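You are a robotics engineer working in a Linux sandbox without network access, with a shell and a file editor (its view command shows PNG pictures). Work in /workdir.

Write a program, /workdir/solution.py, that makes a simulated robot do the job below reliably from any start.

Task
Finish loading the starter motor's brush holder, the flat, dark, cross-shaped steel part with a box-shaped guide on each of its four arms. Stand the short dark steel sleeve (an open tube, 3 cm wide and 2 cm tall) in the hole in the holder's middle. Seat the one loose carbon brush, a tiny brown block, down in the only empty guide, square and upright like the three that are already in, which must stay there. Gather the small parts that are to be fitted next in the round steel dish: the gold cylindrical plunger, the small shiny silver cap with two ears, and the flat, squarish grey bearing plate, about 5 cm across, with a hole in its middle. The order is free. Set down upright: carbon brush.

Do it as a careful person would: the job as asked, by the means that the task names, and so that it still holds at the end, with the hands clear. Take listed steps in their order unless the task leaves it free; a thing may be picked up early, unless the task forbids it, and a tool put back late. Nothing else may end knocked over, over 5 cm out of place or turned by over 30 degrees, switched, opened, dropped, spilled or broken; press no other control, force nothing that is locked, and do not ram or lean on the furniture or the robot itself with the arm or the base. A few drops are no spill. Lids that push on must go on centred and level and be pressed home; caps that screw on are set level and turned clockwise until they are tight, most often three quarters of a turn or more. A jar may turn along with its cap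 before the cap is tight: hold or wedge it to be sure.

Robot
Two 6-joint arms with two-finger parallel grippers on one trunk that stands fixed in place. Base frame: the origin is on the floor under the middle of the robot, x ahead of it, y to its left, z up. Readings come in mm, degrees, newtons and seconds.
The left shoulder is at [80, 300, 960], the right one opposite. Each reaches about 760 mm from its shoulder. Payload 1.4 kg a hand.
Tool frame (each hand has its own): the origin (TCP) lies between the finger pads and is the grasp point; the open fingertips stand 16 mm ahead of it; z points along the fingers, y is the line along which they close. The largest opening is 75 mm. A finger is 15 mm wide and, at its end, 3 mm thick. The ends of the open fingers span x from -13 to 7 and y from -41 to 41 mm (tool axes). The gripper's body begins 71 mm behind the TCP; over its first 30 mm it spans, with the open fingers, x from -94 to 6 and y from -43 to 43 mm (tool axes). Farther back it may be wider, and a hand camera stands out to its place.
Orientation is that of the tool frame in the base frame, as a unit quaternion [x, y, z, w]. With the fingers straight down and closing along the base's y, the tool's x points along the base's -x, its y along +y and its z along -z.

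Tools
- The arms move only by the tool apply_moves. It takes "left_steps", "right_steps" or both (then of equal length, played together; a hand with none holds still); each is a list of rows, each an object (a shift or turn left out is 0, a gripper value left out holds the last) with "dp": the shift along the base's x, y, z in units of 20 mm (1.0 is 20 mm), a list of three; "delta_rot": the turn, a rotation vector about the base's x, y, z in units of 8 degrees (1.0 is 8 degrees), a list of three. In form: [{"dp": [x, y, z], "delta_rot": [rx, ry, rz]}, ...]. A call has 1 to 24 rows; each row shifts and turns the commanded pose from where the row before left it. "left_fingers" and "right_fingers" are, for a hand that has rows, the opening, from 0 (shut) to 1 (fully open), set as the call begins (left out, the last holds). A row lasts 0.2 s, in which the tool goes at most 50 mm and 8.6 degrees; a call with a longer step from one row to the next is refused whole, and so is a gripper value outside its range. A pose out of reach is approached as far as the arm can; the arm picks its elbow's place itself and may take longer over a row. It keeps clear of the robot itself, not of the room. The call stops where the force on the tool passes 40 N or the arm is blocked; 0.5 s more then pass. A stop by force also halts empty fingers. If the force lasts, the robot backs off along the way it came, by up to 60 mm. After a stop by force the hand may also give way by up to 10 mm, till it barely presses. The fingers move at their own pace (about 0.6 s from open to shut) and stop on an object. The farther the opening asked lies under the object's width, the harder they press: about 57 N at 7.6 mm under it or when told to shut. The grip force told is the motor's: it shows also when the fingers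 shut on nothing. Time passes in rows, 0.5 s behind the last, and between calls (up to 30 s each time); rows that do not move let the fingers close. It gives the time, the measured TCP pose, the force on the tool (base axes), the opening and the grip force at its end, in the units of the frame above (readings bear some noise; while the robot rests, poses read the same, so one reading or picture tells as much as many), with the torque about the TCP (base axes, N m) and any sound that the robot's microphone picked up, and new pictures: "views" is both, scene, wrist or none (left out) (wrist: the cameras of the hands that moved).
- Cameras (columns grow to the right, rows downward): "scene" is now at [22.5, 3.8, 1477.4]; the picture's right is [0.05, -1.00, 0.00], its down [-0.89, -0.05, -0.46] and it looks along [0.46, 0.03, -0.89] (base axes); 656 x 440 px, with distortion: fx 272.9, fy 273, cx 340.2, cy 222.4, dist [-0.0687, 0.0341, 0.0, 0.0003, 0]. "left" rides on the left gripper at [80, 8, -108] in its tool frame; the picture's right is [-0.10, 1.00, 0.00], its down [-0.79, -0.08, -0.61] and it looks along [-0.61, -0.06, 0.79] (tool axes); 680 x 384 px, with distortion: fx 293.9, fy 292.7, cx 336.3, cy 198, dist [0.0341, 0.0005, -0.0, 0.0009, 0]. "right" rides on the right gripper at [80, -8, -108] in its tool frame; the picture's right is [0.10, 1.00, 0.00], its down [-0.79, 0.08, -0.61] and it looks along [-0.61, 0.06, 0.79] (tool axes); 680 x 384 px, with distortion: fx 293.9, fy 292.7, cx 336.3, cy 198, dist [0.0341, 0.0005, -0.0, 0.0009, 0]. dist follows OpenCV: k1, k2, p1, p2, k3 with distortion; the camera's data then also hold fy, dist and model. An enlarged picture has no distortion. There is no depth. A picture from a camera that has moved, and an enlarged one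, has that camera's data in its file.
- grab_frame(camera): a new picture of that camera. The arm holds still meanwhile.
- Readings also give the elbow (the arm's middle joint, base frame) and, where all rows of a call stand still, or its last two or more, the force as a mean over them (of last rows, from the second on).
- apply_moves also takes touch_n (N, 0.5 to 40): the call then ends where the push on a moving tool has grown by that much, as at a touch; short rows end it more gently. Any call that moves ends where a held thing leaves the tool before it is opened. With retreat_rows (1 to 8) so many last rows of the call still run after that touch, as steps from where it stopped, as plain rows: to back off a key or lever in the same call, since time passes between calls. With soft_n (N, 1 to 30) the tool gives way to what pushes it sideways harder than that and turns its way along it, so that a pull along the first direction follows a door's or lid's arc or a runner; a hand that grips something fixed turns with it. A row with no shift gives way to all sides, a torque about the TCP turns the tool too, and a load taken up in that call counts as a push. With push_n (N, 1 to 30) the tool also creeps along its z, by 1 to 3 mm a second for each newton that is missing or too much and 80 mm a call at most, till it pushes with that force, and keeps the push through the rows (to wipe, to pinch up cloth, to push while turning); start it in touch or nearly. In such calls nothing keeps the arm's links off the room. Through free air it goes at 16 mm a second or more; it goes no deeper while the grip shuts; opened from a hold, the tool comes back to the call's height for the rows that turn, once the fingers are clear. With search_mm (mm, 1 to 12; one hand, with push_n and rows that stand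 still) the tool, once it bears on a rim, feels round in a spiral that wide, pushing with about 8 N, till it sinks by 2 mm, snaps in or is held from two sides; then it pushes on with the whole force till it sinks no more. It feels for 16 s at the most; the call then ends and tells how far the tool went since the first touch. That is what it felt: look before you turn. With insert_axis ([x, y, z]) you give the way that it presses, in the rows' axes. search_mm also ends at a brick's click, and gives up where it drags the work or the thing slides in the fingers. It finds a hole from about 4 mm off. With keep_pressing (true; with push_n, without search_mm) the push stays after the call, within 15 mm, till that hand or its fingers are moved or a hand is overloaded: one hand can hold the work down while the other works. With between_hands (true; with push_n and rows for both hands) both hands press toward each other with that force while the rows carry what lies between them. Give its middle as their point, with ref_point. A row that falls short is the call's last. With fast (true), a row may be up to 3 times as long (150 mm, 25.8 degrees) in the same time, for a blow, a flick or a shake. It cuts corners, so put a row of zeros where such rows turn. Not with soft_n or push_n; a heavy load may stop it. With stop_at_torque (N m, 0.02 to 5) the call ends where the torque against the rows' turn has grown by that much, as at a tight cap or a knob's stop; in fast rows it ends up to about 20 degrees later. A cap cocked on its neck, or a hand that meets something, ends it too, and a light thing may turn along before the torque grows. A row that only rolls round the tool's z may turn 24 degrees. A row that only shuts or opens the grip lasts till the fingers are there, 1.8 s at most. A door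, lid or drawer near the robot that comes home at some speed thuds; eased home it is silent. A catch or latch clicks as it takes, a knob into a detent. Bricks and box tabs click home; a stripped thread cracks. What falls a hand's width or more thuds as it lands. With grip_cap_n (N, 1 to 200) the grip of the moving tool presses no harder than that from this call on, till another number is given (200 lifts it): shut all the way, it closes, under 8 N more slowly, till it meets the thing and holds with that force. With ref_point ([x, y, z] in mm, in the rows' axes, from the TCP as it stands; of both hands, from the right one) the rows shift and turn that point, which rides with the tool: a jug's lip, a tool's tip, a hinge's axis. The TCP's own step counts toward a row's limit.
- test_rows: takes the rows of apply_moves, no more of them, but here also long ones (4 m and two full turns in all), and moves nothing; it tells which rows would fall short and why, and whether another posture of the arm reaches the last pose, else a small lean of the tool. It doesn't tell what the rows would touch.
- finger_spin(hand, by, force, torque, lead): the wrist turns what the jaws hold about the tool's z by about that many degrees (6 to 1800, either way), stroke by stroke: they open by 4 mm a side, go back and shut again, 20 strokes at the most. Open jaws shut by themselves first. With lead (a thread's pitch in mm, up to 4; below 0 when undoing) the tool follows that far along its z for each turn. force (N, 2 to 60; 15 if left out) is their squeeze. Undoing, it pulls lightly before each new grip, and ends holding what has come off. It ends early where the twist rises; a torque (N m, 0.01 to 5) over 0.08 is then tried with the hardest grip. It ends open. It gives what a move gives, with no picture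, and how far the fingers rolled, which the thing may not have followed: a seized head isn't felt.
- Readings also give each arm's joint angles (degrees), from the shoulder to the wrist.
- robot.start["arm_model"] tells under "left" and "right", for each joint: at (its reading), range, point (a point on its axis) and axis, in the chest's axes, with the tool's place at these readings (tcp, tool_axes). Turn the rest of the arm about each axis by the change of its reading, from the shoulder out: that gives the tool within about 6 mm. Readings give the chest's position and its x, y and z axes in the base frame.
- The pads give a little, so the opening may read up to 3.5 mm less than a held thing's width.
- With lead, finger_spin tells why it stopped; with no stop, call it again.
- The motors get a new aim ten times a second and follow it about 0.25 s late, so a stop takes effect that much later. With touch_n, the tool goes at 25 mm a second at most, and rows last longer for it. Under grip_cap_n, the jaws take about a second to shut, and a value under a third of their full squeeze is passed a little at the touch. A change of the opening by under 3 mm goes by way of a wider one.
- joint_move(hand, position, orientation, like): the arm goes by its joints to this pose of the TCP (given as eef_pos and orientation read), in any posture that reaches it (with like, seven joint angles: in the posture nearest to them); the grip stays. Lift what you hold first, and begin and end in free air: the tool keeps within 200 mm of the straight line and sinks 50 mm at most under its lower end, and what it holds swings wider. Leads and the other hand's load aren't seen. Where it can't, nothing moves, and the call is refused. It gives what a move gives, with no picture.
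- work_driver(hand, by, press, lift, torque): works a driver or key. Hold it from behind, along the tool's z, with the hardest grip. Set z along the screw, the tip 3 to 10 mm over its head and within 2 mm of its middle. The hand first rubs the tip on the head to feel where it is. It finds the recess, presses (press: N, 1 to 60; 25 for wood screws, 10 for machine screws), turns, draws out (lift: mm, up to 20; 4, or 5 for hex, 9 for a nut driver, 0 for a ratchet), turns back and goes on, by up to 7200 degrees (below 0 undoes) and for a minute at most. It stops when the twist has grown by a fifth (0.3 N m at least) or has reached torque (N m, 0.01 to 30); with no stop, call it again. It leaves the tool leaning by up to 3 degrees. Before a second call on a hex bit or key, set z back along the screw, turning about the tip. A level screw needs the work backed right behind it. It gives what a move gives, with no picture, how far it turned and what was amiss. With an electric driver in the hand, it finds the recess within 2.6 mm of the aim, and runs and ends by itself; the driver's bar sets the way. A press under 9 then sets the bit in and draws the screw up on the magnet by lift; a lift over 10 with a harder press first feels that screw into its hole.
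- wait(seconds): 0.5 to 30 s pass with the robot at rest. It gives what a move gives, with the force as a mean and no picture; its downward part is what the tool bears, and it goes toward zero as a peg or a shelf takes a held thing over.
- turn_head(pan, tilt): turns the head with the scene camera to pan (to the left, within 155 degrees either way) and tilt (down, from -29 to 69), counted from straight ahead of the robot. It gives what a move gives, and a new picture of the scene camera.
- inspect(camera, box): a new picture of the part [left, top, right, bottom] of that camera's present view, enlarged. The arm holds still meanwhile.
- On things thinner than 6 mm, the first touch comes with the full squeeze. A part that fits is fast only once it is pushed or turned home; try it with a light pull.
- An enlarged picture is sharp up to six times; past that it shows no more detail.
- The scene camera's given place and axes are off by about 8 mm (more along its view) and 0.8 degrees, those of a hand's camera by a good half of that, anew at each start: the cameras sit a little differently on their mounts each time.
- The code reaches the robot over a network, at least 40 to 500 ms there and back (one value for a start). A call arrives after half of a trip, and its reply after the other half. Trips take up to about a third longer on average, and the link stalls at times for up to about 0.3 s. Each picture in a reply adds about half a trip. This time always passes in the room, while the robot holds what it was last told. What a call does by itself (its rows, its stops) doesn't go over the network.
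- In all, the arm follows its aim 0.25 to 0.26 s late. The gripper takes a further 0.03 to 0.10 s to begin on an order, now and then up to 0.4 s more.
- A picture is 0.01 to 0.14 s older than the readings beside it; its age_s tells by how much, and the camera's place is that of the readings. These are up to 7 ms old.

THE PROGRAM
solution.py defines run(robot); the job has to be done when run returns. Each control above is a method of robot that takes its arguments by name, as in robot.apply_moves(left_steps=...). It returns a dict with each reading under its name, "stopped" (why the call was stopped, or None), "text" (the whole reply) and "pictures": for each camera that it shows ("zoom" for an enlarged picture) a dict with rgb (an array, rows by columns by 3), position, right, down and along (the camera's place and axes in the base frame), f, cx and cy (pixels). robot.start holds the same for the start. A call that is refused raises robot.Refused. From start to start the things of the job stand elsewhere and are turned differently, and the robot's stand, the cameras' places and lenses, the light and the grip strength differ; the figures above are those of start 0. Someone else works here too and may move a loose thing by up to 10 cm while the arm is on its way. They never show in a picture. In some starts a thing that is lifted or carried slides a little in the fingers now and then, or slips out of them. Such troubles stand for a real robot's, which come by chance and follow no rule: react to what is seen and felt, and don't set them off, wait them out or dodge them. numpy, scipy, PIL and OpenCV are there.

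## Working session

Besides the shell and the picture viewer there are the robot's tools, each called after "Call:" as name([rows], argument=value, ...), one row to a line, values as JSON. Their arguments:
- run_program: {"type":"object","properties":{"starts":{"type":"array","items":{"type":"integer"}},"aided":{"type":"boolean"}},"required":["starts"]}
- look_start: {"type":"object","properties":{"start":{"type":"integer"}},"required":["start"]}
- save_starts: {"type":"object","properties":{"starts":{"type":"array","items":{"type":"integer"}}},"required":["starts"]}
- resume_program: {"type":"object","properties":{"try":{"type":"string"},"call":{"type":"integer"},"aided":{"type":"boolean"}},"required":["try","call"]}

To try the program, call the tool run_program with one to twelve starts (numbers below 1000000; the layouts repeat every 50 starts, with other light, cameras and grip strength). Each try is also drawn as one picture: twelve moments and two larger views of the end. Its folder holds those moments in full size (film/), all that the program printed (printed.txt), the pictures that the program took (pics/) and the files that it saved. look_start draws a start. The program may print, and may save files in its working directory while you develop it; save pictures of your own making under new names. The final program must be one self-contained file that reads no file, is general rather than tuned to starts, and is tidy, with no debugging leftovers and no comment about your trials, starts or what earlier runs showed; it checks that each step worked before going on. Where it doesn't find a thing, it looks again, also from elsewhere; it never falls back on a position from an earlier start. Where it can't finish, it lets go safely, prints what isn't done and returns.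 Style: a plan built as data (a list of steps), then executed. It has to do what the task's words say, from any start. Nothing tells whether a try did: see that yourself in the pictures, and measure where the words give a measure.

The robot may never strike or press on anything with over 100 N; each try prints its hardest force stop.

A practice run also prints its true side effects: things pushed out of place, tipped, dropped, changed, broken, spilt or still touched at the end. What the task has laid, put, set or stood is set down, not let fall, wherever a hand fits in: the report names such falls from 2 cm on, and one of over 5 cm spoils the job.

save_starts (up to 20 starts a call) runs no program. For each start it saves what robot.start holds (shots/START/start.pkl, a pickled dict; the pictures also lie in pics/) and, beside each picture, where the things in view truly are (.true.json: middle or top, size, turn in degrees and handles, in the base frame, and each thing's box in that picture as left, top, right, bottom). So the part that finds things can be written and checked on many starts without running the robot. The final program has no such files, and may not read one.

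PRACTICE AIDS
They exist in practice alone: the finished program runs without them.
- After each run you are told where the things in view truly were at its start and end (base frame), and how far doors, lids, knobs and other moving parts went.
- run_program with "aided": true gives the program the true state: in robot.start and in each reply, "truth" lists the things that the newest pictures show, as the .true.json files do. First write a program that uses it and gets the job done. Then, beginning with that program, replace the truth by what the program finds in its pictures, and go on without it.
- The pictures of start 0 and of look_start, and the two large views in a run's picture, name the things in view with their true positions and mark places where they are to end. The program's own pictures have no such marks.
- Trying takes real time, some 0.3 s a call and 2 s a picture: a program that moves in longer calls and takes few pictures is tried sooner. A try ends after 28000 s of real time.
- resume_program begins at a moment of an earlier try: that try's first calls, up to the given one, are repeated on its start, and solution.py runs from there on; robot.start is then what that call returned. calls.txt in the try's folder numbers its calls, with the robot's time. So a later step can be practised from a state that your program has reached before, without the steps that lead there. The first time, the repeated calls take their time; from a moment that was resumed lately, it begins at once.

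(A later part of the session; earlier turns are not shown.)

View /workdir/v/a.jpg

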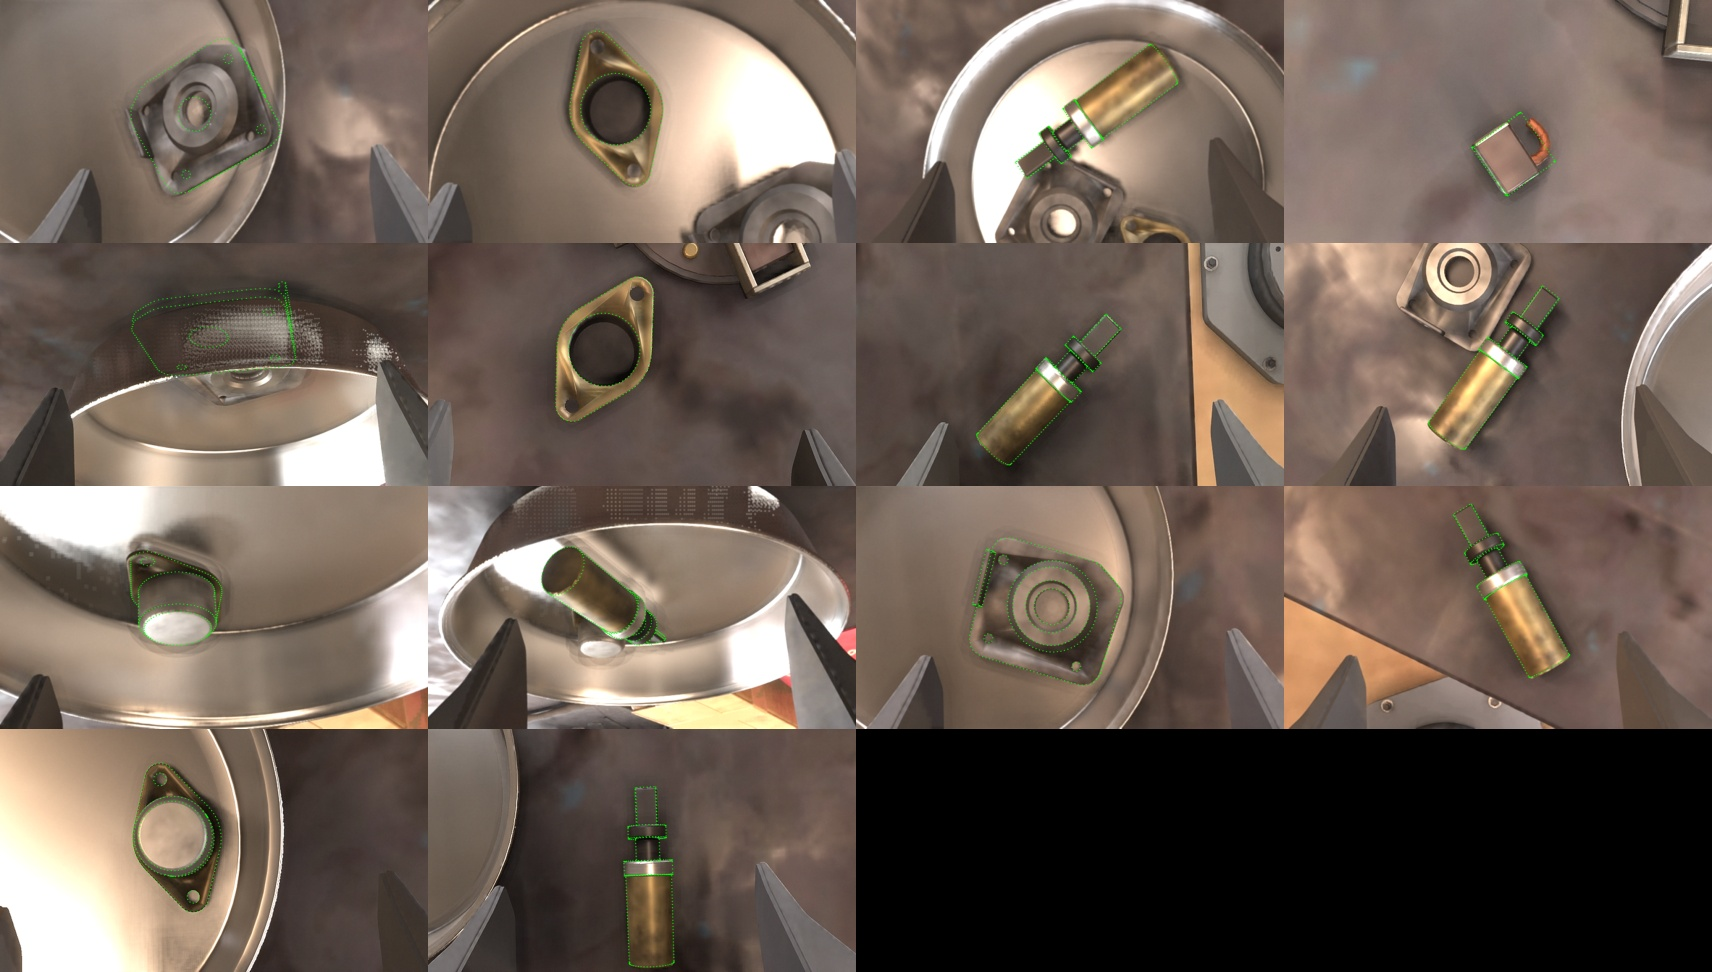

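```bash
cd /workdir && wc -l src/*
```

```text
   78 src/10_geom.py
   89 src/20_view.py
   92 src/30_shape.py
   90 src/40_fit.py
   59 src/42_search.py
  227 src/44_parts.py
  126 src/45_map.py
   95 src/50_chain.py
   86 src/52_hand.py
  192 src/60_arm.py
  255 src/70_shop.py
  125 src/75_route.py
  202 src/80_skill.py
  106 src/85_plan.py
   61 src/90_dbg.py
 1883 total
```

```bash
cd /workdir && cat src/10_geom.py src/20_view.py src/30_shape.py
```

```text
import time
from contextlib import suppress
from dataclasses import dataclass, replace
from functools import cache
from itertools import combinations, product

import cv2
import numpy as np
from scipy.ndimage import binary_fill_holes
from scipy.spatial import ConvexHull
from scipy.spatial.transform import Rotation

BENCH_Z = 800.0
UP = np.array([0.0, 0.0, 1.0])


# ---------------------------------------------------------------- geometry

def unit(v):
    v = np.asarray(v, float)
    return v / (np.linalg.norm(v, axis=-1, keepdims=True) + 1e-12)


def rot(vec_deg):
    return cv2.Rodrigues(np.radians(np.asarray(vec_deg, float)))[0]


def rotvec(R):
    return Rotation.from_matrix(R).as_rotvec(degrees=True)


def pose(p=(0, 0, 0), R=np.eye(3)):
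    T = np.eye(4)
    T[:3, :3], T[:3, 3] = R, p
    return T


def inv(T):
    return pose(-T[:3, :3].T @ T[:3, 3], T[:3, :3].T)


def apply(T, points):
    return np.asarray(points, float) @ T[:3, :3].T + T[:3, 3]


def shifted(T, by):
    return pose(T[:3, 3] + by, T[:3, :3])


def nudged(T, step):
    """T shifted by step[:3] and turned about its own origin by step[3:], both in outer axes."""
    return pose(T[:3, 3] + step[:3], rot(step[3:]) @ T[:3, :3])


def gap(A, B):
    """The step that nudges B onto A."""
    return np.r_[A[:3, 3] - B[:3, 3], rotvec(A[:3, :3] @ B[:3, :3].T)]


def on_bench(x, y, yaw=0.0):
    return pose((x, y, BENCH_Z), rot((0, 0, yaw)))


def heading(v):
    return np.degrees(np.arctan2(v[1], v[0]))


def wrap(angle, period=360.0):
    return (angle + period / 2) % period - period / 2


def angle_between(a, b):
    return np.degrees(np.arccos(np.clip(unit(a) @ unit(b), -1, 1)))


def apart(a, b):
    return float(np.hypot(a[0] - b[0], a[1] - b[1]))


# ---------------------------------------------------------------- pictures

class View:
    """An undistorted picture with its camera's pose T."""

    def __init__(self, picture):
        self.K = np.array([[picture["f"], 0, picture["cx"]],
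                           [0, picture.get("fy", picture["f"]), picture["cy"]], [0, 0, 1.0]])
        self.rgb = np.ascontiguousarray(picture["rgb"])
        if picture.get("dist") is not None:
            self.rgb = cv2.undistort(self.rgb, self.K, np.asarray(picture["dist"], float))
        axes = np.array([picture["right"], picture["down"], picture["along"]]).T
        self.told = pose(picture["position"], Rotation.from_matrix(axes).as_matrix())
        self.T = self.told
        self.size = self.rgb.shape[1::-1]
        self.log = np.log(self.rgb.astype(np.float32) + 15)
        self.bench = np.median(self.log[::6, ::6], (0, 1))
        self._slopes = {}

    @property
    def eye(self):
        return self.T[:3, 3]

    def project(self, points):
        p = apply(inv(self.T), points) @ self.K.T
        return p[..., :2] / np.maximum(p[..., 2:], 1e-6)

    def inside(self, uv, margin=3):
        return np.all((uv > margin) & (uv < np.array(self.size) - 1 - margin), axis=-1)

    def scale(self, point):
        """Pixels per mm at that point."""
        return self.K[0, 0] / max(apply(inv(self.T), point)[2], 20.0)

    def on_plane(self, uv, z):
        uv = np.asarray(uv, float)
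        ray = np.concatenate([uv, np.ones_like(uv[..., :1])], -1) @ np.linalg.inv(self.K).T @ self.T[:3, :3].T
        return self.eye + ray * ((z - self.eye[2]) / np.minimum(ray[..., 2:], -1e-6))

    def plane_map(self, corner, z, mm):
        """Homography from a top view (rows along x, columns along y, mm per pixel) to this picture."""
        grid = np.array([[0, mm, corner[0]], [mm, 0, corner[1]], [0, 0, z], [0, 0, 1.0]])
        return self.K @ (inv(self.T) @ grid)[:3]

    def top_view(self, image, corner, shape, z=BENCH_Z, mm=1.0):
        return cv2.warpPerspective(image, self.plane_map(corner, z, mm), tuple(shape[::-1]),
                                   flags=cv2.INTER_LINEAR | cv2.WARP_INVERSE_MAP)

    def slopes(self, sigma):
        """Column and row derivatives of the log colours."""
        if sigma not in self._slopes:
            soft = cv2.GaussianBlur(self.log, (0, 0), sigma)
            self._slopes[sigma] = [cv2.Scharr(soft, cv2.CV_32F, *d) / 32 for d in ((1, 0), (0, 1))]
        return self._slopes[sigma]

    def colour(self, points):
        """Mean log colour at those of the points that the picture shows."""
        uv = self.project(np.atleast_2d(points))
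        uv = uv[self.inside(uv, 0)]
        return sample(self.log, uv[None])[0].mean(0) if len(uv) else np.full(3, np.nan)


def sample(image, uv):
    uv = uv.astype(np.float32)
    return cv2.remap(image, uv[..., 0], uv[..., 1], cv2.INTER_LINEAR, borderMode=cv2.BORDER_REPLICATE)


def disc(radius):
    return cv2.getStructuringElement(cv2.MORPH_ELLIPSE, (2 * radius + 1,) * 2)


class Camera:
    def __init__(self, robot, name):
        picture = robot.start["pictures"][name]
        self.robot, self.name, self.first = robot, name, View(picture)
        self.dist = np.asarray(picture["dist"], float)

    def frame(self):
        return View(self.robot.grab_frame(camera=self.name)["pictures"][self.name])

    def zoom(self, T, centre, span):
        """An enlarged picture of span mm round the centre, with the camera at T."""
        K, size, local = self.first.K, np.array(self.first.size), apply(inv(T), centre)
        uv = cv2.projectPoints(local[None], np.zeros(3), np.zeros(3), K, self.dist)[0].ravel()
        half = size / 2 / np.clip(size[1] * local[2] / (K[0, 0] * span), 1.1, 6)
        uv = np.clip(uv, half, size - half)
        box = np.round(np.r_[uv - half, uv + half]).astype(int).tolist()
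        return View(self.robot.inspect(camera=self.name, box=box)["pictures"]["zoom"])

# ---------------------------------------------------------------- wire models

class Shape:
    """The edges of a thing, and convex solids that hide the edges behind them."""

    def __init__(self, spacing):
        self.spacing = spacing
        self.points, self.tangents, self.bright = np.zeros((3, 0, 3))
        self.solids, self.limbs = [], []

    def _add(self, points, tangents, bright=(0, 0, 0)):
        self.points = np.vstack([self.points, points])
        self.tangents = np.vstack([self.tangents, unit(np.broadcast_to(tangents, points.shape))])
        self.bright = np.vstack([self.bright, np.broadcast_to(bright, points.shape)])

    def _stations(self, length):
        n = max(1, round(length / self.spacing))
        return ((np.arange(n) + 0.5) / n)[:, None]

    def line(self, a, b, bright=(0, 0, 0)):
        """bright points to the edge's brighter side, where that is known."""
        a, b = np.asarray(a, float), np.asarray(b, float)
        self._add(a + self._stations(np.linalg.norm(b - a)) * (b - a), b - a, bright)

    def path(self, corners, closed=False):
        for a, b in zip(corners, list(corners[1:]) + list(corners[:1]) * closed):
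            self.line(a, b)

    def ring(self, r, centre, bright=0, span=(0, 360), T=np.eye(4)):
        """A circle about the z of T; bright is 1 if it is brighter outside, -1 if inside."""
        a = np.radians(span[0] + (span[1] - span[0]) * self._stations(np.radians(span[1] - span[0]) * r))
        out = np.c_[np.cos(a), np.sin(a), 0 * a] @ T[:3, :3].T
        self._add(apply(T, centre) + r * out, np.cross(T[:3, 2], out), bright * out)

    def solid(self, corners):
        self.solids.append(np.unique(ConvexHull(corners).equations.round(5), axis=0))

    def block(self, lo, hi, T=np.eye(4)):
        self.solid(apply(T, list(product(*zip(lo, hi)))))

    def box(self, lo, hi, T=np.eye(4)):
        self.block(lo, hi, T)
        for a, b in combinations(product(*zip(lo, hi)), 2):
            if np.count_nonzero(np.subtract(a, b)) == 1:
                self.line(apply(T, a), apply(T, b))

    def drum(self, r0, z0, r1, z1, T=np.eye(4)):
        """A solid of revolution about the z of T; its outline counts as an edge."""
        a = np.radians(np.arange(0, 360, 15))
        self.solid(apply(T, np.vstack([np.c_[r * np.cos(a), r * np.sin(a), z + 0 * a] for r, z in ((r0, z0), (r1, z1))])))
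        self.limbs.append((r0, z0, r1, z1, T))

    def wall(self, inner, outer):
        """A round wall between two lines (radius, height), open in its middle."""
        for a in range(0, 360, 20):
            self.solid([rot((0, 0, a + b)) @ (r, 0, z) for r, z in inner + outer for b in (-11, 0, 11)])

    def outline(self, eye):
        """The edges with the outlines of the drums, hidden or not, from an eye in the thing's frame."""
        parts = [(self.points, self.tangents, self.bright)]
        for r0, z0, r1, z1, T in self.limbs:
            e = apply(inv(T), eye)
            reach = (r0 + (r1 - r0) * (e[2] - z0) / (z1 - z0)) / max(np.hypot(*e[:2]), 1e-6)
            for side in (-1, 1) if abs(reach) < 0.9 else ():
                a = np.arctan2(e[1], e[0]) + side * np.arccos(reach)
                lo, hi = apply(T, [(r * np.cos(a), r * np.sin(a), z) for r, z in ((r0, z0), (r1, z1))])
                points = lo + self._stations(abs(z1 - z0)) * (hi - lo)
                parts.append((points, np.broadcast_to(unit(hi - lo), points.shape), 0 * points))
        return [np.vstack(column) for column in zip(*parts)]

    def hides(self, points, eye, margin=-0.2):
        """Which points have a solid, grown by margin, between them and the eye."""
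        hidden = np.zeros(len(points), bool)
        for planes in self.solids:
            start = points @ planes[:, :3].T + planes[:, 3] - margin
            rate = (eye - points) @ planes[:, :3].T
            t = -start / np.where(np.abs(rate) < 1e-9, 1e-9, rate)
            enter = np.where(rate <= -1e-9, t, 0).max(1)
            hidden |= np.maximum(enter, 0) < np.where(rate > -1e-9, t, 1).min(1)
        return hidden

    def seen(self, T, eye, others=()):
        """Places, directions and bright sides of the visible edges, with the thing at T."""
        local = apply(inv(T), eye)
        points, tangents, bright = self.outline(local)
        keep = ~self.hides(points, local)
        points = apply(T, points)
        for shape, at in others:
            keep &= ~shape.hides(apply(inv(at), points), apply(inv(at), eye), 0.4)
        return points[keep], tangents[keep] @ T[:3, :3].T, bright[keep] @ T[:3, :3].T
```

```bash
cd /workdir && cat src/40_fit.py src/42_search.py src/44_parts.py
```

```text
# ---------------------------------------------------------------- fitting models to pictures

EDGE_SLOPE = 0.035      # change of log brightness per pixel at which an edge counts half


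def edge_offsets(view, points, tangents, bright, reach):
    """For each edge point, the picture's best edge within reach mm across it.

    Gives which points are in view, their normals, the offsets (pixels) and the edges' quality (0 to 1)."""
    uv = view.project(points)
    along = view.project(points + 0.05 * tangents) - uv
    scale = view.scale(points.mean(0))
    keep = view.inside(uv) & (np.linalg.norm(along, axis=1) > 0.012 * scale)
    if not keep.any():
        return keep, np.zeros((0, 2)), np.zeros(0), np.zeros(0)
    uv, along = uv[keep], unit(along[keep])
    normal = along @ np.array([[0, 1.0], [-1, 0]])
    sign = np.sign(np.sum((view.project(points[keep] + 0.05 * bright[keep]) - uv) * normal, 1).round(4))

    width = max(reach * scale, 1.5)
    steps = np.arange(-np.ceil(2 * width) - 1, np.ceil(2 * width) + 2) / 2
    line = uv[:, None] + steps[:, None] * normal[:, None]
    spread = np.linspace(-1, 1, 5) * np.clip(0.5 * scale, 1, 5)
    du, dv = [np.mean([sample(g, line + s * along[:, None]) for s in spread], 0) for g in view.slopes(0.8)]
    across = du * normal[:, None, :1] + dv * normal[:, None, 1:]
    lengthwise = du * along[:, None, :1] + dv * along[:, None, 1:]
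    power, stray = (across ** 2).mean(2), (lengthwise ** 2).mean(2)
    quality = power / (power + 6 * stray + EDGE_SLOPE ** 2)
    quality *= np.where(sign[:, None] * across.mean(2) < 0, 0.2, 1)
    peak = (power[:, 1:-1] >= power[:, :-2]) & (power[:, 1:-1] > power[:, 2:])
    merit = quality[:, 1:-1] * peak
    best = (merit * power[:, 1:-1] ** 0.1 * np.exp(-(steps[1:-1] / width) ** 2)).argmax(1)
    rows = np.arange(len(uv))
    a, b, c = (np.sqrt(power[rows, best + k]) for k in range(3))
    between = np.clip(0.5 * (a - c) / np.minimum(a - 2 * b + c, -1e-9), -0.5, 0.5)
    return keep, normal, steps[best + 1] + between / 2, merit[rows, best]


def pixel_rates(view, points, normal, pivot):
    """How far each point moves along its normal per mm and degree of a nudge about the pivot."""
    local = apply(inv(view.T), points)
    n = normal * np.diag(view.K)[:2]
    push = np.c_[n, -np.sum(n * local[:, :2], 1) / local[:, 2]] / local[:, 2:] @ view.T[:3, :3].T
    return np.c_[push, np.radians(np.cross(points - pivot, push))]


@dataclass
class Fit:
    T: np.ndarray
    score: float        # share of the visible edges that the picture bears out
    shown: float        # length of the visible edges, mm

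    @property
    def p(self):
        return self.T[:3, 3]

    @property
    def yaw(self):
        return heading(self.T[:3, 0])


def fit_shape(view, shape, T, slack, reaches, others=(), prior=None, axes=np.eye(3)):
    """Moves the shape from T onto the picture's edges, looking as far as each of reaches (mm) in turn.

    slack tells how far (mm, degrees) it is likely to lie from the prior, along and about the axes."""
    prior = T if prior is None else prior
    frame = np.kron(np.eye(2), axes)
    stiffness = frame @ np.diag(np.asarray(slack, float) ** -2) @ frame.T
    score = shown = 0.0
    for reach in reaches:
        points, tangents, bright = shape.seen(T, view.eye, others)
        if len(points) < 8:
            return Fit(T, 0.0, 0.0)
        keep, normal, offset, quality = edge_offsets(view, points, tangents, bright, reach)
        if keep.sum() < 8:
            return Fit(T, 0.0, 0.0)
        scale = view.scale(T[:3, 3])
        rates = pixel_rates(view, points[keep], normal, T[:3, 3])
        width = max(0.4 * reach * scale, 0.7)
        step, pull = np.zeros(6), stiffness @ gap(prior, T)
        for _ in range(4):
            weight = quality / (1 + ((offset - rates @ step) / width) ** 2) ** 2 / (3 * width) ** 2
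            step = np.linalg.solve(rates.T * weight @ rates + stiffness, rates.T * weight @ offset + pull)
        T = nudged(T, step)
        tolerance = max(0.25 * scale, 0.9)
        score = float(np.mean(quality * np.exp(-0.5 * ((offset - rates @ step) / tolerance) ** 2)))
        shown = keep.sum() * shape.spacing
    return Fit(T, score, shown)


def edge_field(view, corner, shape, z, mm):
    """The picture's sharp edges seen from above, as vectors of twice their angle, mm per pixel."""
    middle = [*(np.asarray(corner) + np.asarray(shape) * mm / 2), z]
    fine = int(np.clip(round(view.scale(middle) * mm), 1, 6))
    start, size = np.asarray(corner) - mm * (fine - 1) / (2 * fine), np.asarray(shape) * fine
    top = cv2.GaussianBlur(view.top_view(view.log, start, size, z, mm / fine), (0, 0), 0.7)
    top -= cv2.GaussianBlur(top, (0, 0), 2.5)
    known = cv2.erode(view.top_view(np.ones(view.size[::-1], np.uint8), start, size, z, mm / fine), np.ones((13, 13)))
    dy, dx = (cv2.Scharr(top, cv2.CV_32F, *d) / 32 for d in ((1, 0), (0, 1)))
    power = (dx * dx + dy * dy).mean(2)
    field = np.dstack([(dx * dx - dy * dy).mean(2), 2 * (dx * dy).mean(2)]) * (known / (power + EDGE_SLOPE ** 2))[..., None]
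    return cv2.GaussianBlur(cv2.resize(field, tuple(shape[::-1]), interpolation=cv2.INTER_AREA) * fine, (0, 0), 1.0)


def stencil(view, shape, T, z, mm, half, others):
    """What edge_field would show of the shape at T, and the area that it covers."""
    points, tangents, _ = shape.seen(T, view.eye, others)
    flat, ahead = (view.on_plane(view.project(p), z)[:, :2] for p in (points, points + 0.1 * tangents))
    middle = view.on_plane(view.project([*T[:2, 3], z]), z)[:2]
    cells = np.clip(np.round((flat - middle) / mm).astype(int) + half, 0, 2 * half)
    d = (ahead - flat) * 10
    length = np.linalg.norm(d, axis=1)[:, None] + 1e-6
    field, area = np.zeros((2 * half + 1,) * 2 + (2,), np.float32), np.zeros((2 * half + 1,) * 2, np.float32)
    np.add.at(field, tuple(cells.T), np.c_[d[:, 1] ** 2 - d[:, 0] ** 2, -2 * d[:, 0] * d[:, 1]] / length)
    field = cv2.GaussianBlur(field, (0, 0), 1.0)
    size = np.linalg.norm(field, axis=2, keepdims=True)
    field /= np.sqrt(size + 0.3 * size.max() + 1e-6)
    if len(cells):
        cv2.fillConvexPoly(area, cv2.convexHull(cells[:, ::-1].astype(np.int32)), 1.0)
    return field / (np.linalg.norm(field) + 1e-6), cv2.dilate(area, np.ones((7, 7)))


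def sweep(view, shape, rests, centre, reach, mm, others=(), count=3):
    """Tries the shape in each of its resting poses everywhere within reach of centre, on a floor at that height.

    Gives the count best matches and their poses, at places or in poses well apart."""
    middle = apply(rests[0], shape.points).mean(0)
    z, span = centre[2] + middle[2], round(reach / mm)
    slant = apart(view.eye, centre) / max(view.eye[2] - z, 40.0)
    half = int(max(np.max(np.hypot(p[:, 0], p[:, 1]) + slant * np.abs(p[:, 2] - middle[2]) * 1.2)
                   for p in (apply(rest, shape.points) for rest in rests)) / mm) + 5
    corner = np.asarray(centre[:2], float) - (span + half) * mm
    field = edge_field(view, corner, (2 * (span + half) + 1,) * 2, z, mm)
    energy = (field ** 2).sum(2)
    if energy.max() < 0.02:
        return []
    poses, matches = [shifted(rest, centre) for rest in rests], []
    for T in poses:
        pattern, area = stencil(view, shape, T, z, mm, half, others)
        around = np.maximum(cv2.matchTemplate(energy, area, cv2.TM_CCORR), 0) + 0.01 * area.sum()
        matches.append(cv2.matchTemplate(field, pattern, cv2.TM_CCORR) / np.sqrt(around + 1e-6))
    matches, found = np.array(matches), []
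    for _ in range(count):
        k, i, j = np.unravel_index(matches.argmax(), matches.shape)
        found.append((matches[k, i, j], shifted(poses[k], ((i - span) * mm, (j - span) * mm, 0))))
        alike = [np.trace(rest[:3, :3].T @ rests[k][:3, :3]) > 2.8 for rest in rests]
        matches[alike, max(i - 4, 0):i + 5, max(j - 4, 0):j + 5] = -1
    return found


# ---------------------------------------------------------------- the things of the job (mm, origin under the middle)

RIM_Z, GUIDE_FLOOR_Z, DISH_FLOOR_Z = 13, 3, 13
GUIDE = pose((26, 0, GUIDE_FLOOR_Z))        # where a brush sits in the guide on the holder's x axis
PIGTAIL = np.array([(3.1, 0.6, 8.6), (2.8, 0.9, 10.2), (2.1, 1.5, 11.2), (1.2, 2.1, 11.7), (0.2, 2.7, 11.9),
                    (-1.0, 3.2, 11.9), (-2.2, 3.5, 11.9)])
RED, YELLOW, BRIGHT = np.array([1, -0.5, -0.5]), np.array([0.5, 0.5, -1]), np.full(3, 1 / 3)


def spin(degrees):
    return pose(R=rot((0, 0, degrees)))


def circle(r, z, count=12):
    return np.array([apply(spin(a), (r, 0, z)) for a in np.arange(count) * 360 / count])


def holder_shape():
    shape, floor = Shape(1.2), 3.5
    near, back, far, inner, outer = 15.7, 35.4, 37.0, 7.0, 8.57
    for T in map(spin, (0, 90, 180, 270)):
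        def edge(a, b, bright=(0, 0, 0)):
            shape.line(apply(T, a), apply(T, b), apply(T, bright))

        shape.block((back, -outer, 0), (far, outer, RIM_Z), T)
        edge((far, -outer, RIM_Z), (far, outer, RIM_Z), (-1, 0, 0))
        edge((back, -inner, RIM_Z), (back, inner, RIM_Z), (1, 0, 0))
        edge((far, -outer, floor), (far, outer, floor))
        for s in (-1, 1):
            shape.block((near, s * inner, 0), (far, s * outer, RIM_Z), T)
            edge((near, s * outer, RIM_Z), (far, s * outer, RIM_Z), (0, -s, 0))
            edge((near, s * inner, RIM_Z), (back, s * inner, RIM_Z), (0, s, 0))
            edge((near, s * outer, floor), (far, s * outer, floor))
            for x in (near, far):
                edge((x, s * outer, floor), (x, s * outer, RIM_Z))
        shape.ring(2.15, (18.1, 18.1, 4.4), -1, T=T)
        shape.ring(16.7, (0, 0, floor), span=(32, 58), T=T)
        shape.ring(33.0, (0, 0, 2.5), span=(17, 73), T=T)
    return shape


def brush_shape():
    shape = Shape(0.6)
    shape.box((-5.4, -5.5, 0.3), (5.4, 5.5, 7.5))
    return shape


def sleeve_shape():
    shape = Shape(1.2)
    shape.wall(((12.6, 0.6), (12.6, 17.5)), ((15.3, 0.6), (15.3, 17.5)))
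    shape.limbs.append((15.35, 0.6, 15.35, 17.5, np.eye(4)))
    for z in (0.6, 17.5):
        shape.ring(15.35, (0, 0, z))
        shape.ring(12.35, (0, 0, z), 1)
    return shape


def cap_shape():
    shape, flange, corner = Shape(1.0), 1.5, 61.0
    shape.drum(10.9, flange, 10.9, 11.6)
    shape.drum(10.9, 11.6, 9.4, 13.1)
    shape.ring(10.9, (0, 0, flange))
    shape.ring(10.9, (0, 0, 11.6), -1)
    shape.ring(9.4, (0, 0, 13.1))
    shape.ring(9.7, (0, 0, 0), 1)
    for T in map(spin, (0, 180)):
        shape.ring(1.8, (17.5, 0, flange), 1, T=T)
        shape.ring(4.45, (17.5, 0, flange), span=(-corner, corner), T=T)
        shape.ring(12.95, (0, 0, flange), span=(corner, 180 - corner), T=T)
        for out in (rot((0, 0, corner))[:, 0], rot((0, 0, -corner))[:, 0]):
            shape.line(apply(T, 12.95 * out + flange * UP), apply(T, 4.45 * out + (17.5, 0, flange)))
    shape.solid([(0.93 * x, 0.93 * y, z) for x, y, _ in shape.points for z in (0.05, flange - 0.05)])
    return shape


def plate_shape():
    shape, top = Shape(1.3), 2.9
    outline = [(-24.4, -16), (-22.7, -19.8), (-18.6, -21.5), (18.6, -21.5), (22.7, -19.8), (24.4, -16), (24.4, 11.2),
               (21.8, 16), (14.7, 20.6), (11.7, 21.5), (-18.6, 21.5), (-22.7, 19.8), (-24.4, 16)]
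    shape.solid([(x, y, z) for x, y in outline for z in (0.05, top - 0.05)])
    for z in (0, top):
        shape.path([(x, y, z) for x, y in outline], closed=True)
        for x, y in ((-19.3, 13.5), (-17.6, -14.5), (15.5, -15.5)):
            shape.ring(1.6, (x, y, z), 1)
    for r, z, bright in ((15.9, top, 0), (13.5, 5.5, 0), (9.0, 5.5, 0), (6.2, 4.1, 1), (6.2, 0, 1)):
        shape.ring(r, (1.5, 2.5, z), bright)
    shape.box((-24.5, -4.2, top), (-22.6, 15.0, 9.0))
    return shape


def plunger_shape():
    shape, axis = Shape(1.3), pose((0, 0, 9.6), rot((0, 90, 0)))
    for r, a, b in ((9.4, -0.9, 35.6), (9.9, -6.7, -0.9), (4.8, -15.8, -6.7), (7.7, -20.5, -15.8)):
        shape.drum(r, a, r, b, axis)
        shape.ring(r, (0, 0, a), T=axis)
        shape.ring(r, (0, 0, b), T=axis)
    shape.box((-35.8, -4.1, 8.7), (-20.5, 4.1, 10.5))
    return shape


def dish_shape():
    shape = Shape(4.0)
    shape.ring(74.0, (0, 0, 41.5))
    shape.ring(63.0, (0, 0, 13.0))
    shape.wall(((64, 5), (70.5, 37)), ((65, 5), (71.5, 37)))
    return shape


@dataclass(eq=False)
class Lie:
    """A way of resting on a floor. Its own frame is level, on the floor under the thing's middle."""
    headings: range         # those that look different
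    pinches: list = ()      # the point between the fingertips, the heading along which they close, and the width there
    tip: float = 0.0        # the thing's turn from upright, about the frame's y
    roll: float = 0.0       # and before that about its own axis

    @property
    def turn(self):
        return rot((0, self.tip, 0)) @ rot((0, 0, self.roll))


@dataclass(eq=False)
class Kind:
    """How a thing looks, lies and is held. The first of its lies is upright."""
    name: str
    shape: Shape
    height: float
    grain: float            # mm per cell of the search for it
    lies: list
    mark: tuple = None      # points on it, a colour, and by how much they stand out from the bench in that colour
    lean: float = 0.0       # of the fingers, at which they hold it and the camera sees it best

    def __post_init__(self):
        flat = self.shape.points[:, :2]
        outline = np.vstack([flat[ConvexHull(flat).vertices], [0, 0]])
        self.radius = np.linalg.norm(outline, axis=1).max()
        self.bulk = np.array([(x, y, z) for x, y in outline for z in (0, self.height)])

    def middle(self, T):
        return apply(T, self.height / 2 * UP)

    def covers(self, T, point):
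        """Whether the point lies over the thing, or within a few mm of it."""
        return np.hypot(*(apply(inv(T), point)[:2] / (self.bulk[:, :2].max(0) + 2))) < 1

    def grounded(self, R):
        """The thing's pose when turned so and touching a floor at the origin, under its middle."""
        T = pose(R=R) @ pose(-self.height / 2 * UP)
        return shifted(T, (self.height / 2 if R[2, 2] > 0.9999 else -apply(T, self.shape.points)[:, 2].min()) * UP)

    def resting(self, lie):
        """The thing's pose in the frame of the lie."""
        return self.grounded(lie.turn)

    def rests(self, lies, facing=0.0, cant=0.0):
        """The thing's poses in those lies, at all headings; with a cant, leaning by so much to any side."""
        cants = [rot(cant * circle(1, 0, 6)[k]) for k in range(6 if cant else 1)]
        return [self.grounded(R @ rot((0, 0, facing + a)) @ lie.turn) for lie in lies for a in lie.headings for R in cants]

    def lie(self, T):
        """The lie that is nearest to the pose."""
        return min(self.lies, key=lambda lie: angle_between(lie.turn[2], T[2, :3]))

    def footing(self, T):
        """The level frame of that lie."""
        T = T @ inv(self.resting(self.lie(T)))
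        return pose(T[:3, 3], rot((0, 0, heading(T[:3, 0]))))

    def settled(self, T, floor):
        """The pose in which it comes to rest from T on a floor of that height."""
        footing = self.footing(T)
        return shifted(footing, (floor - footing[2, 3]) * UP) @ self.resting(self.lie(T))

    def tint(self, view, T):
        """How far (0 to 1) the picture shows the thing's telltale colour; the dish mirrors too much for it to tell."""
        if self.mark is None or self.footing(T)[2, 3] > BENCH_Z + 8 or (T[2, 2] < 0.5 and self is not BRUSH):
            return 1.0
        points, colour, contrast = self.mark
        return float(np.clip(np.nan_to_num((view.colour(apply(T, points)) - view.bench) @ colour / contrast), 0, 1))


def pinches(point, closings, width):
    return [(point, closing, width) for closing in closings]


ALL_ROUND, HALF_ROUND, LENGTHWISE, CROSSWISE = range(0, 360, 15), range(-90, 90, 15), (0, 180), (90, 270)
PLATE_PINCHES = pinches((0, 0, 0), CROSSWISE, 43) + pinches((0, 2, 0), LENGTHWISE, 48.9)

HOLDER = Kind("brush holder", holder_shape(), RIM_Z, 1.3, [Lie(range(-42, 48, 6))])
DISH = Kind("dish", dish_shape(), 42, 2.5, [Lie(range(1))])
PLUNGER = Kind("plunger", plunger_shape(), 19.5, 1.3, [Lie(range(0, 360, 6), pinches((11, 0, 4), CROSSWISE, 18.8))],
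               ([(x, 0, 12) for x in range(5, 32, 4)], YELLOW, 0.4))
PLATE = Kind("bearing plate", plate_shape(), 9, 1.1,
             [Lie(range(0, 360, 8), PLATE_PINCHES), Lie(range(0, 360, 8), PLATE_PINCHES, 175)])
CAP = Kind("cap", cap_shape(), 13, 0.9,
           [Lie(HALF_ROUND, pinches((0, 0, 3.5), ALL_ROUND, 21.8)), Lie(HALF_ROUND, pinches((0, 0, 5), CROSSWISE, 25.9), 180),
            *(Lie(ALL_ROUND, pinches((0, 0, 9), LENGTHWISE, 13.5), 101, roll) for roll in (-61, 61))],
           (circle(5, 13), BRIGHT, 0.6))
SLEEVE = Kind("sleeve", sleeve_shape(), 18, 0.9,
              [Lie(range(1), pinches((0, 0, 13.2), ALL_ROUND, 30.6)), Lie(HALF_ROUND, pinches((2, 0, 9), CROSSWISE, 30.6), 90)],
              (circle(5, 17), -BRIGHT, 0.3), -25)
BRUSH = Kind("carbon brush", brush_shape(), 13, 0.6,
             [Lie(ALL_ROUND, pinches((0, 0, 4.5), LENGTHWISE + CROSSWISE, 11.5)),
              *(Lie(ALL_ROUND, pinches((-1.5, 0, 2), CROSSWISE, 11.5), 90, roll) for roll in (0, 90, 180, 270))],
             (PIGTAIL, RED, 0.45), -30)
BASES = (HOLDER, DISH)
KINDS = BASES + (PLUNGER, PLATE, CAP, SLEEVE, BRUSH)


def recognise(kind, windows, rests, slack=(0.3, 0.3), others=(), count=4, allowed=lambda T: True):
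    """The best fit of the kind in any window (a view, a point on a floor and the reach round it), and that view.

    rests are the poses to try; slack is the doubt about its height (mm) and tilt (degrees). The score counts the telltale colour in."""
    hits = []
    for view, centre, reach in windows:
        mm = max(kind.grain, 0.9 / view.scale(centre))
        found = sweep(view, kind.shape, rests, centre, reach, mm, others, count)
        hits += [(match * (0.5 + kind.tint(view, T)), T, view, mm) for match, T in found if allowed(T)]
    best = Fit(np.eye(4), 0.0, 0.0), None
    for _, T, view, mm in sorted(hits, key=lambda hit: -hit[0])[:3 * count]:
        fit = fit_shape(view, kind.shape, T, (5, 5, *slack, slack[1], 8), mm * np.array([1.6, 1.2, 1, 0.7, 0.5]), others)
        fit.score *= 0.4 + 0.6 * kind.tint(view, fit.T)
        if fit.score > best[0].score:
            best = fit, view
    return best
```

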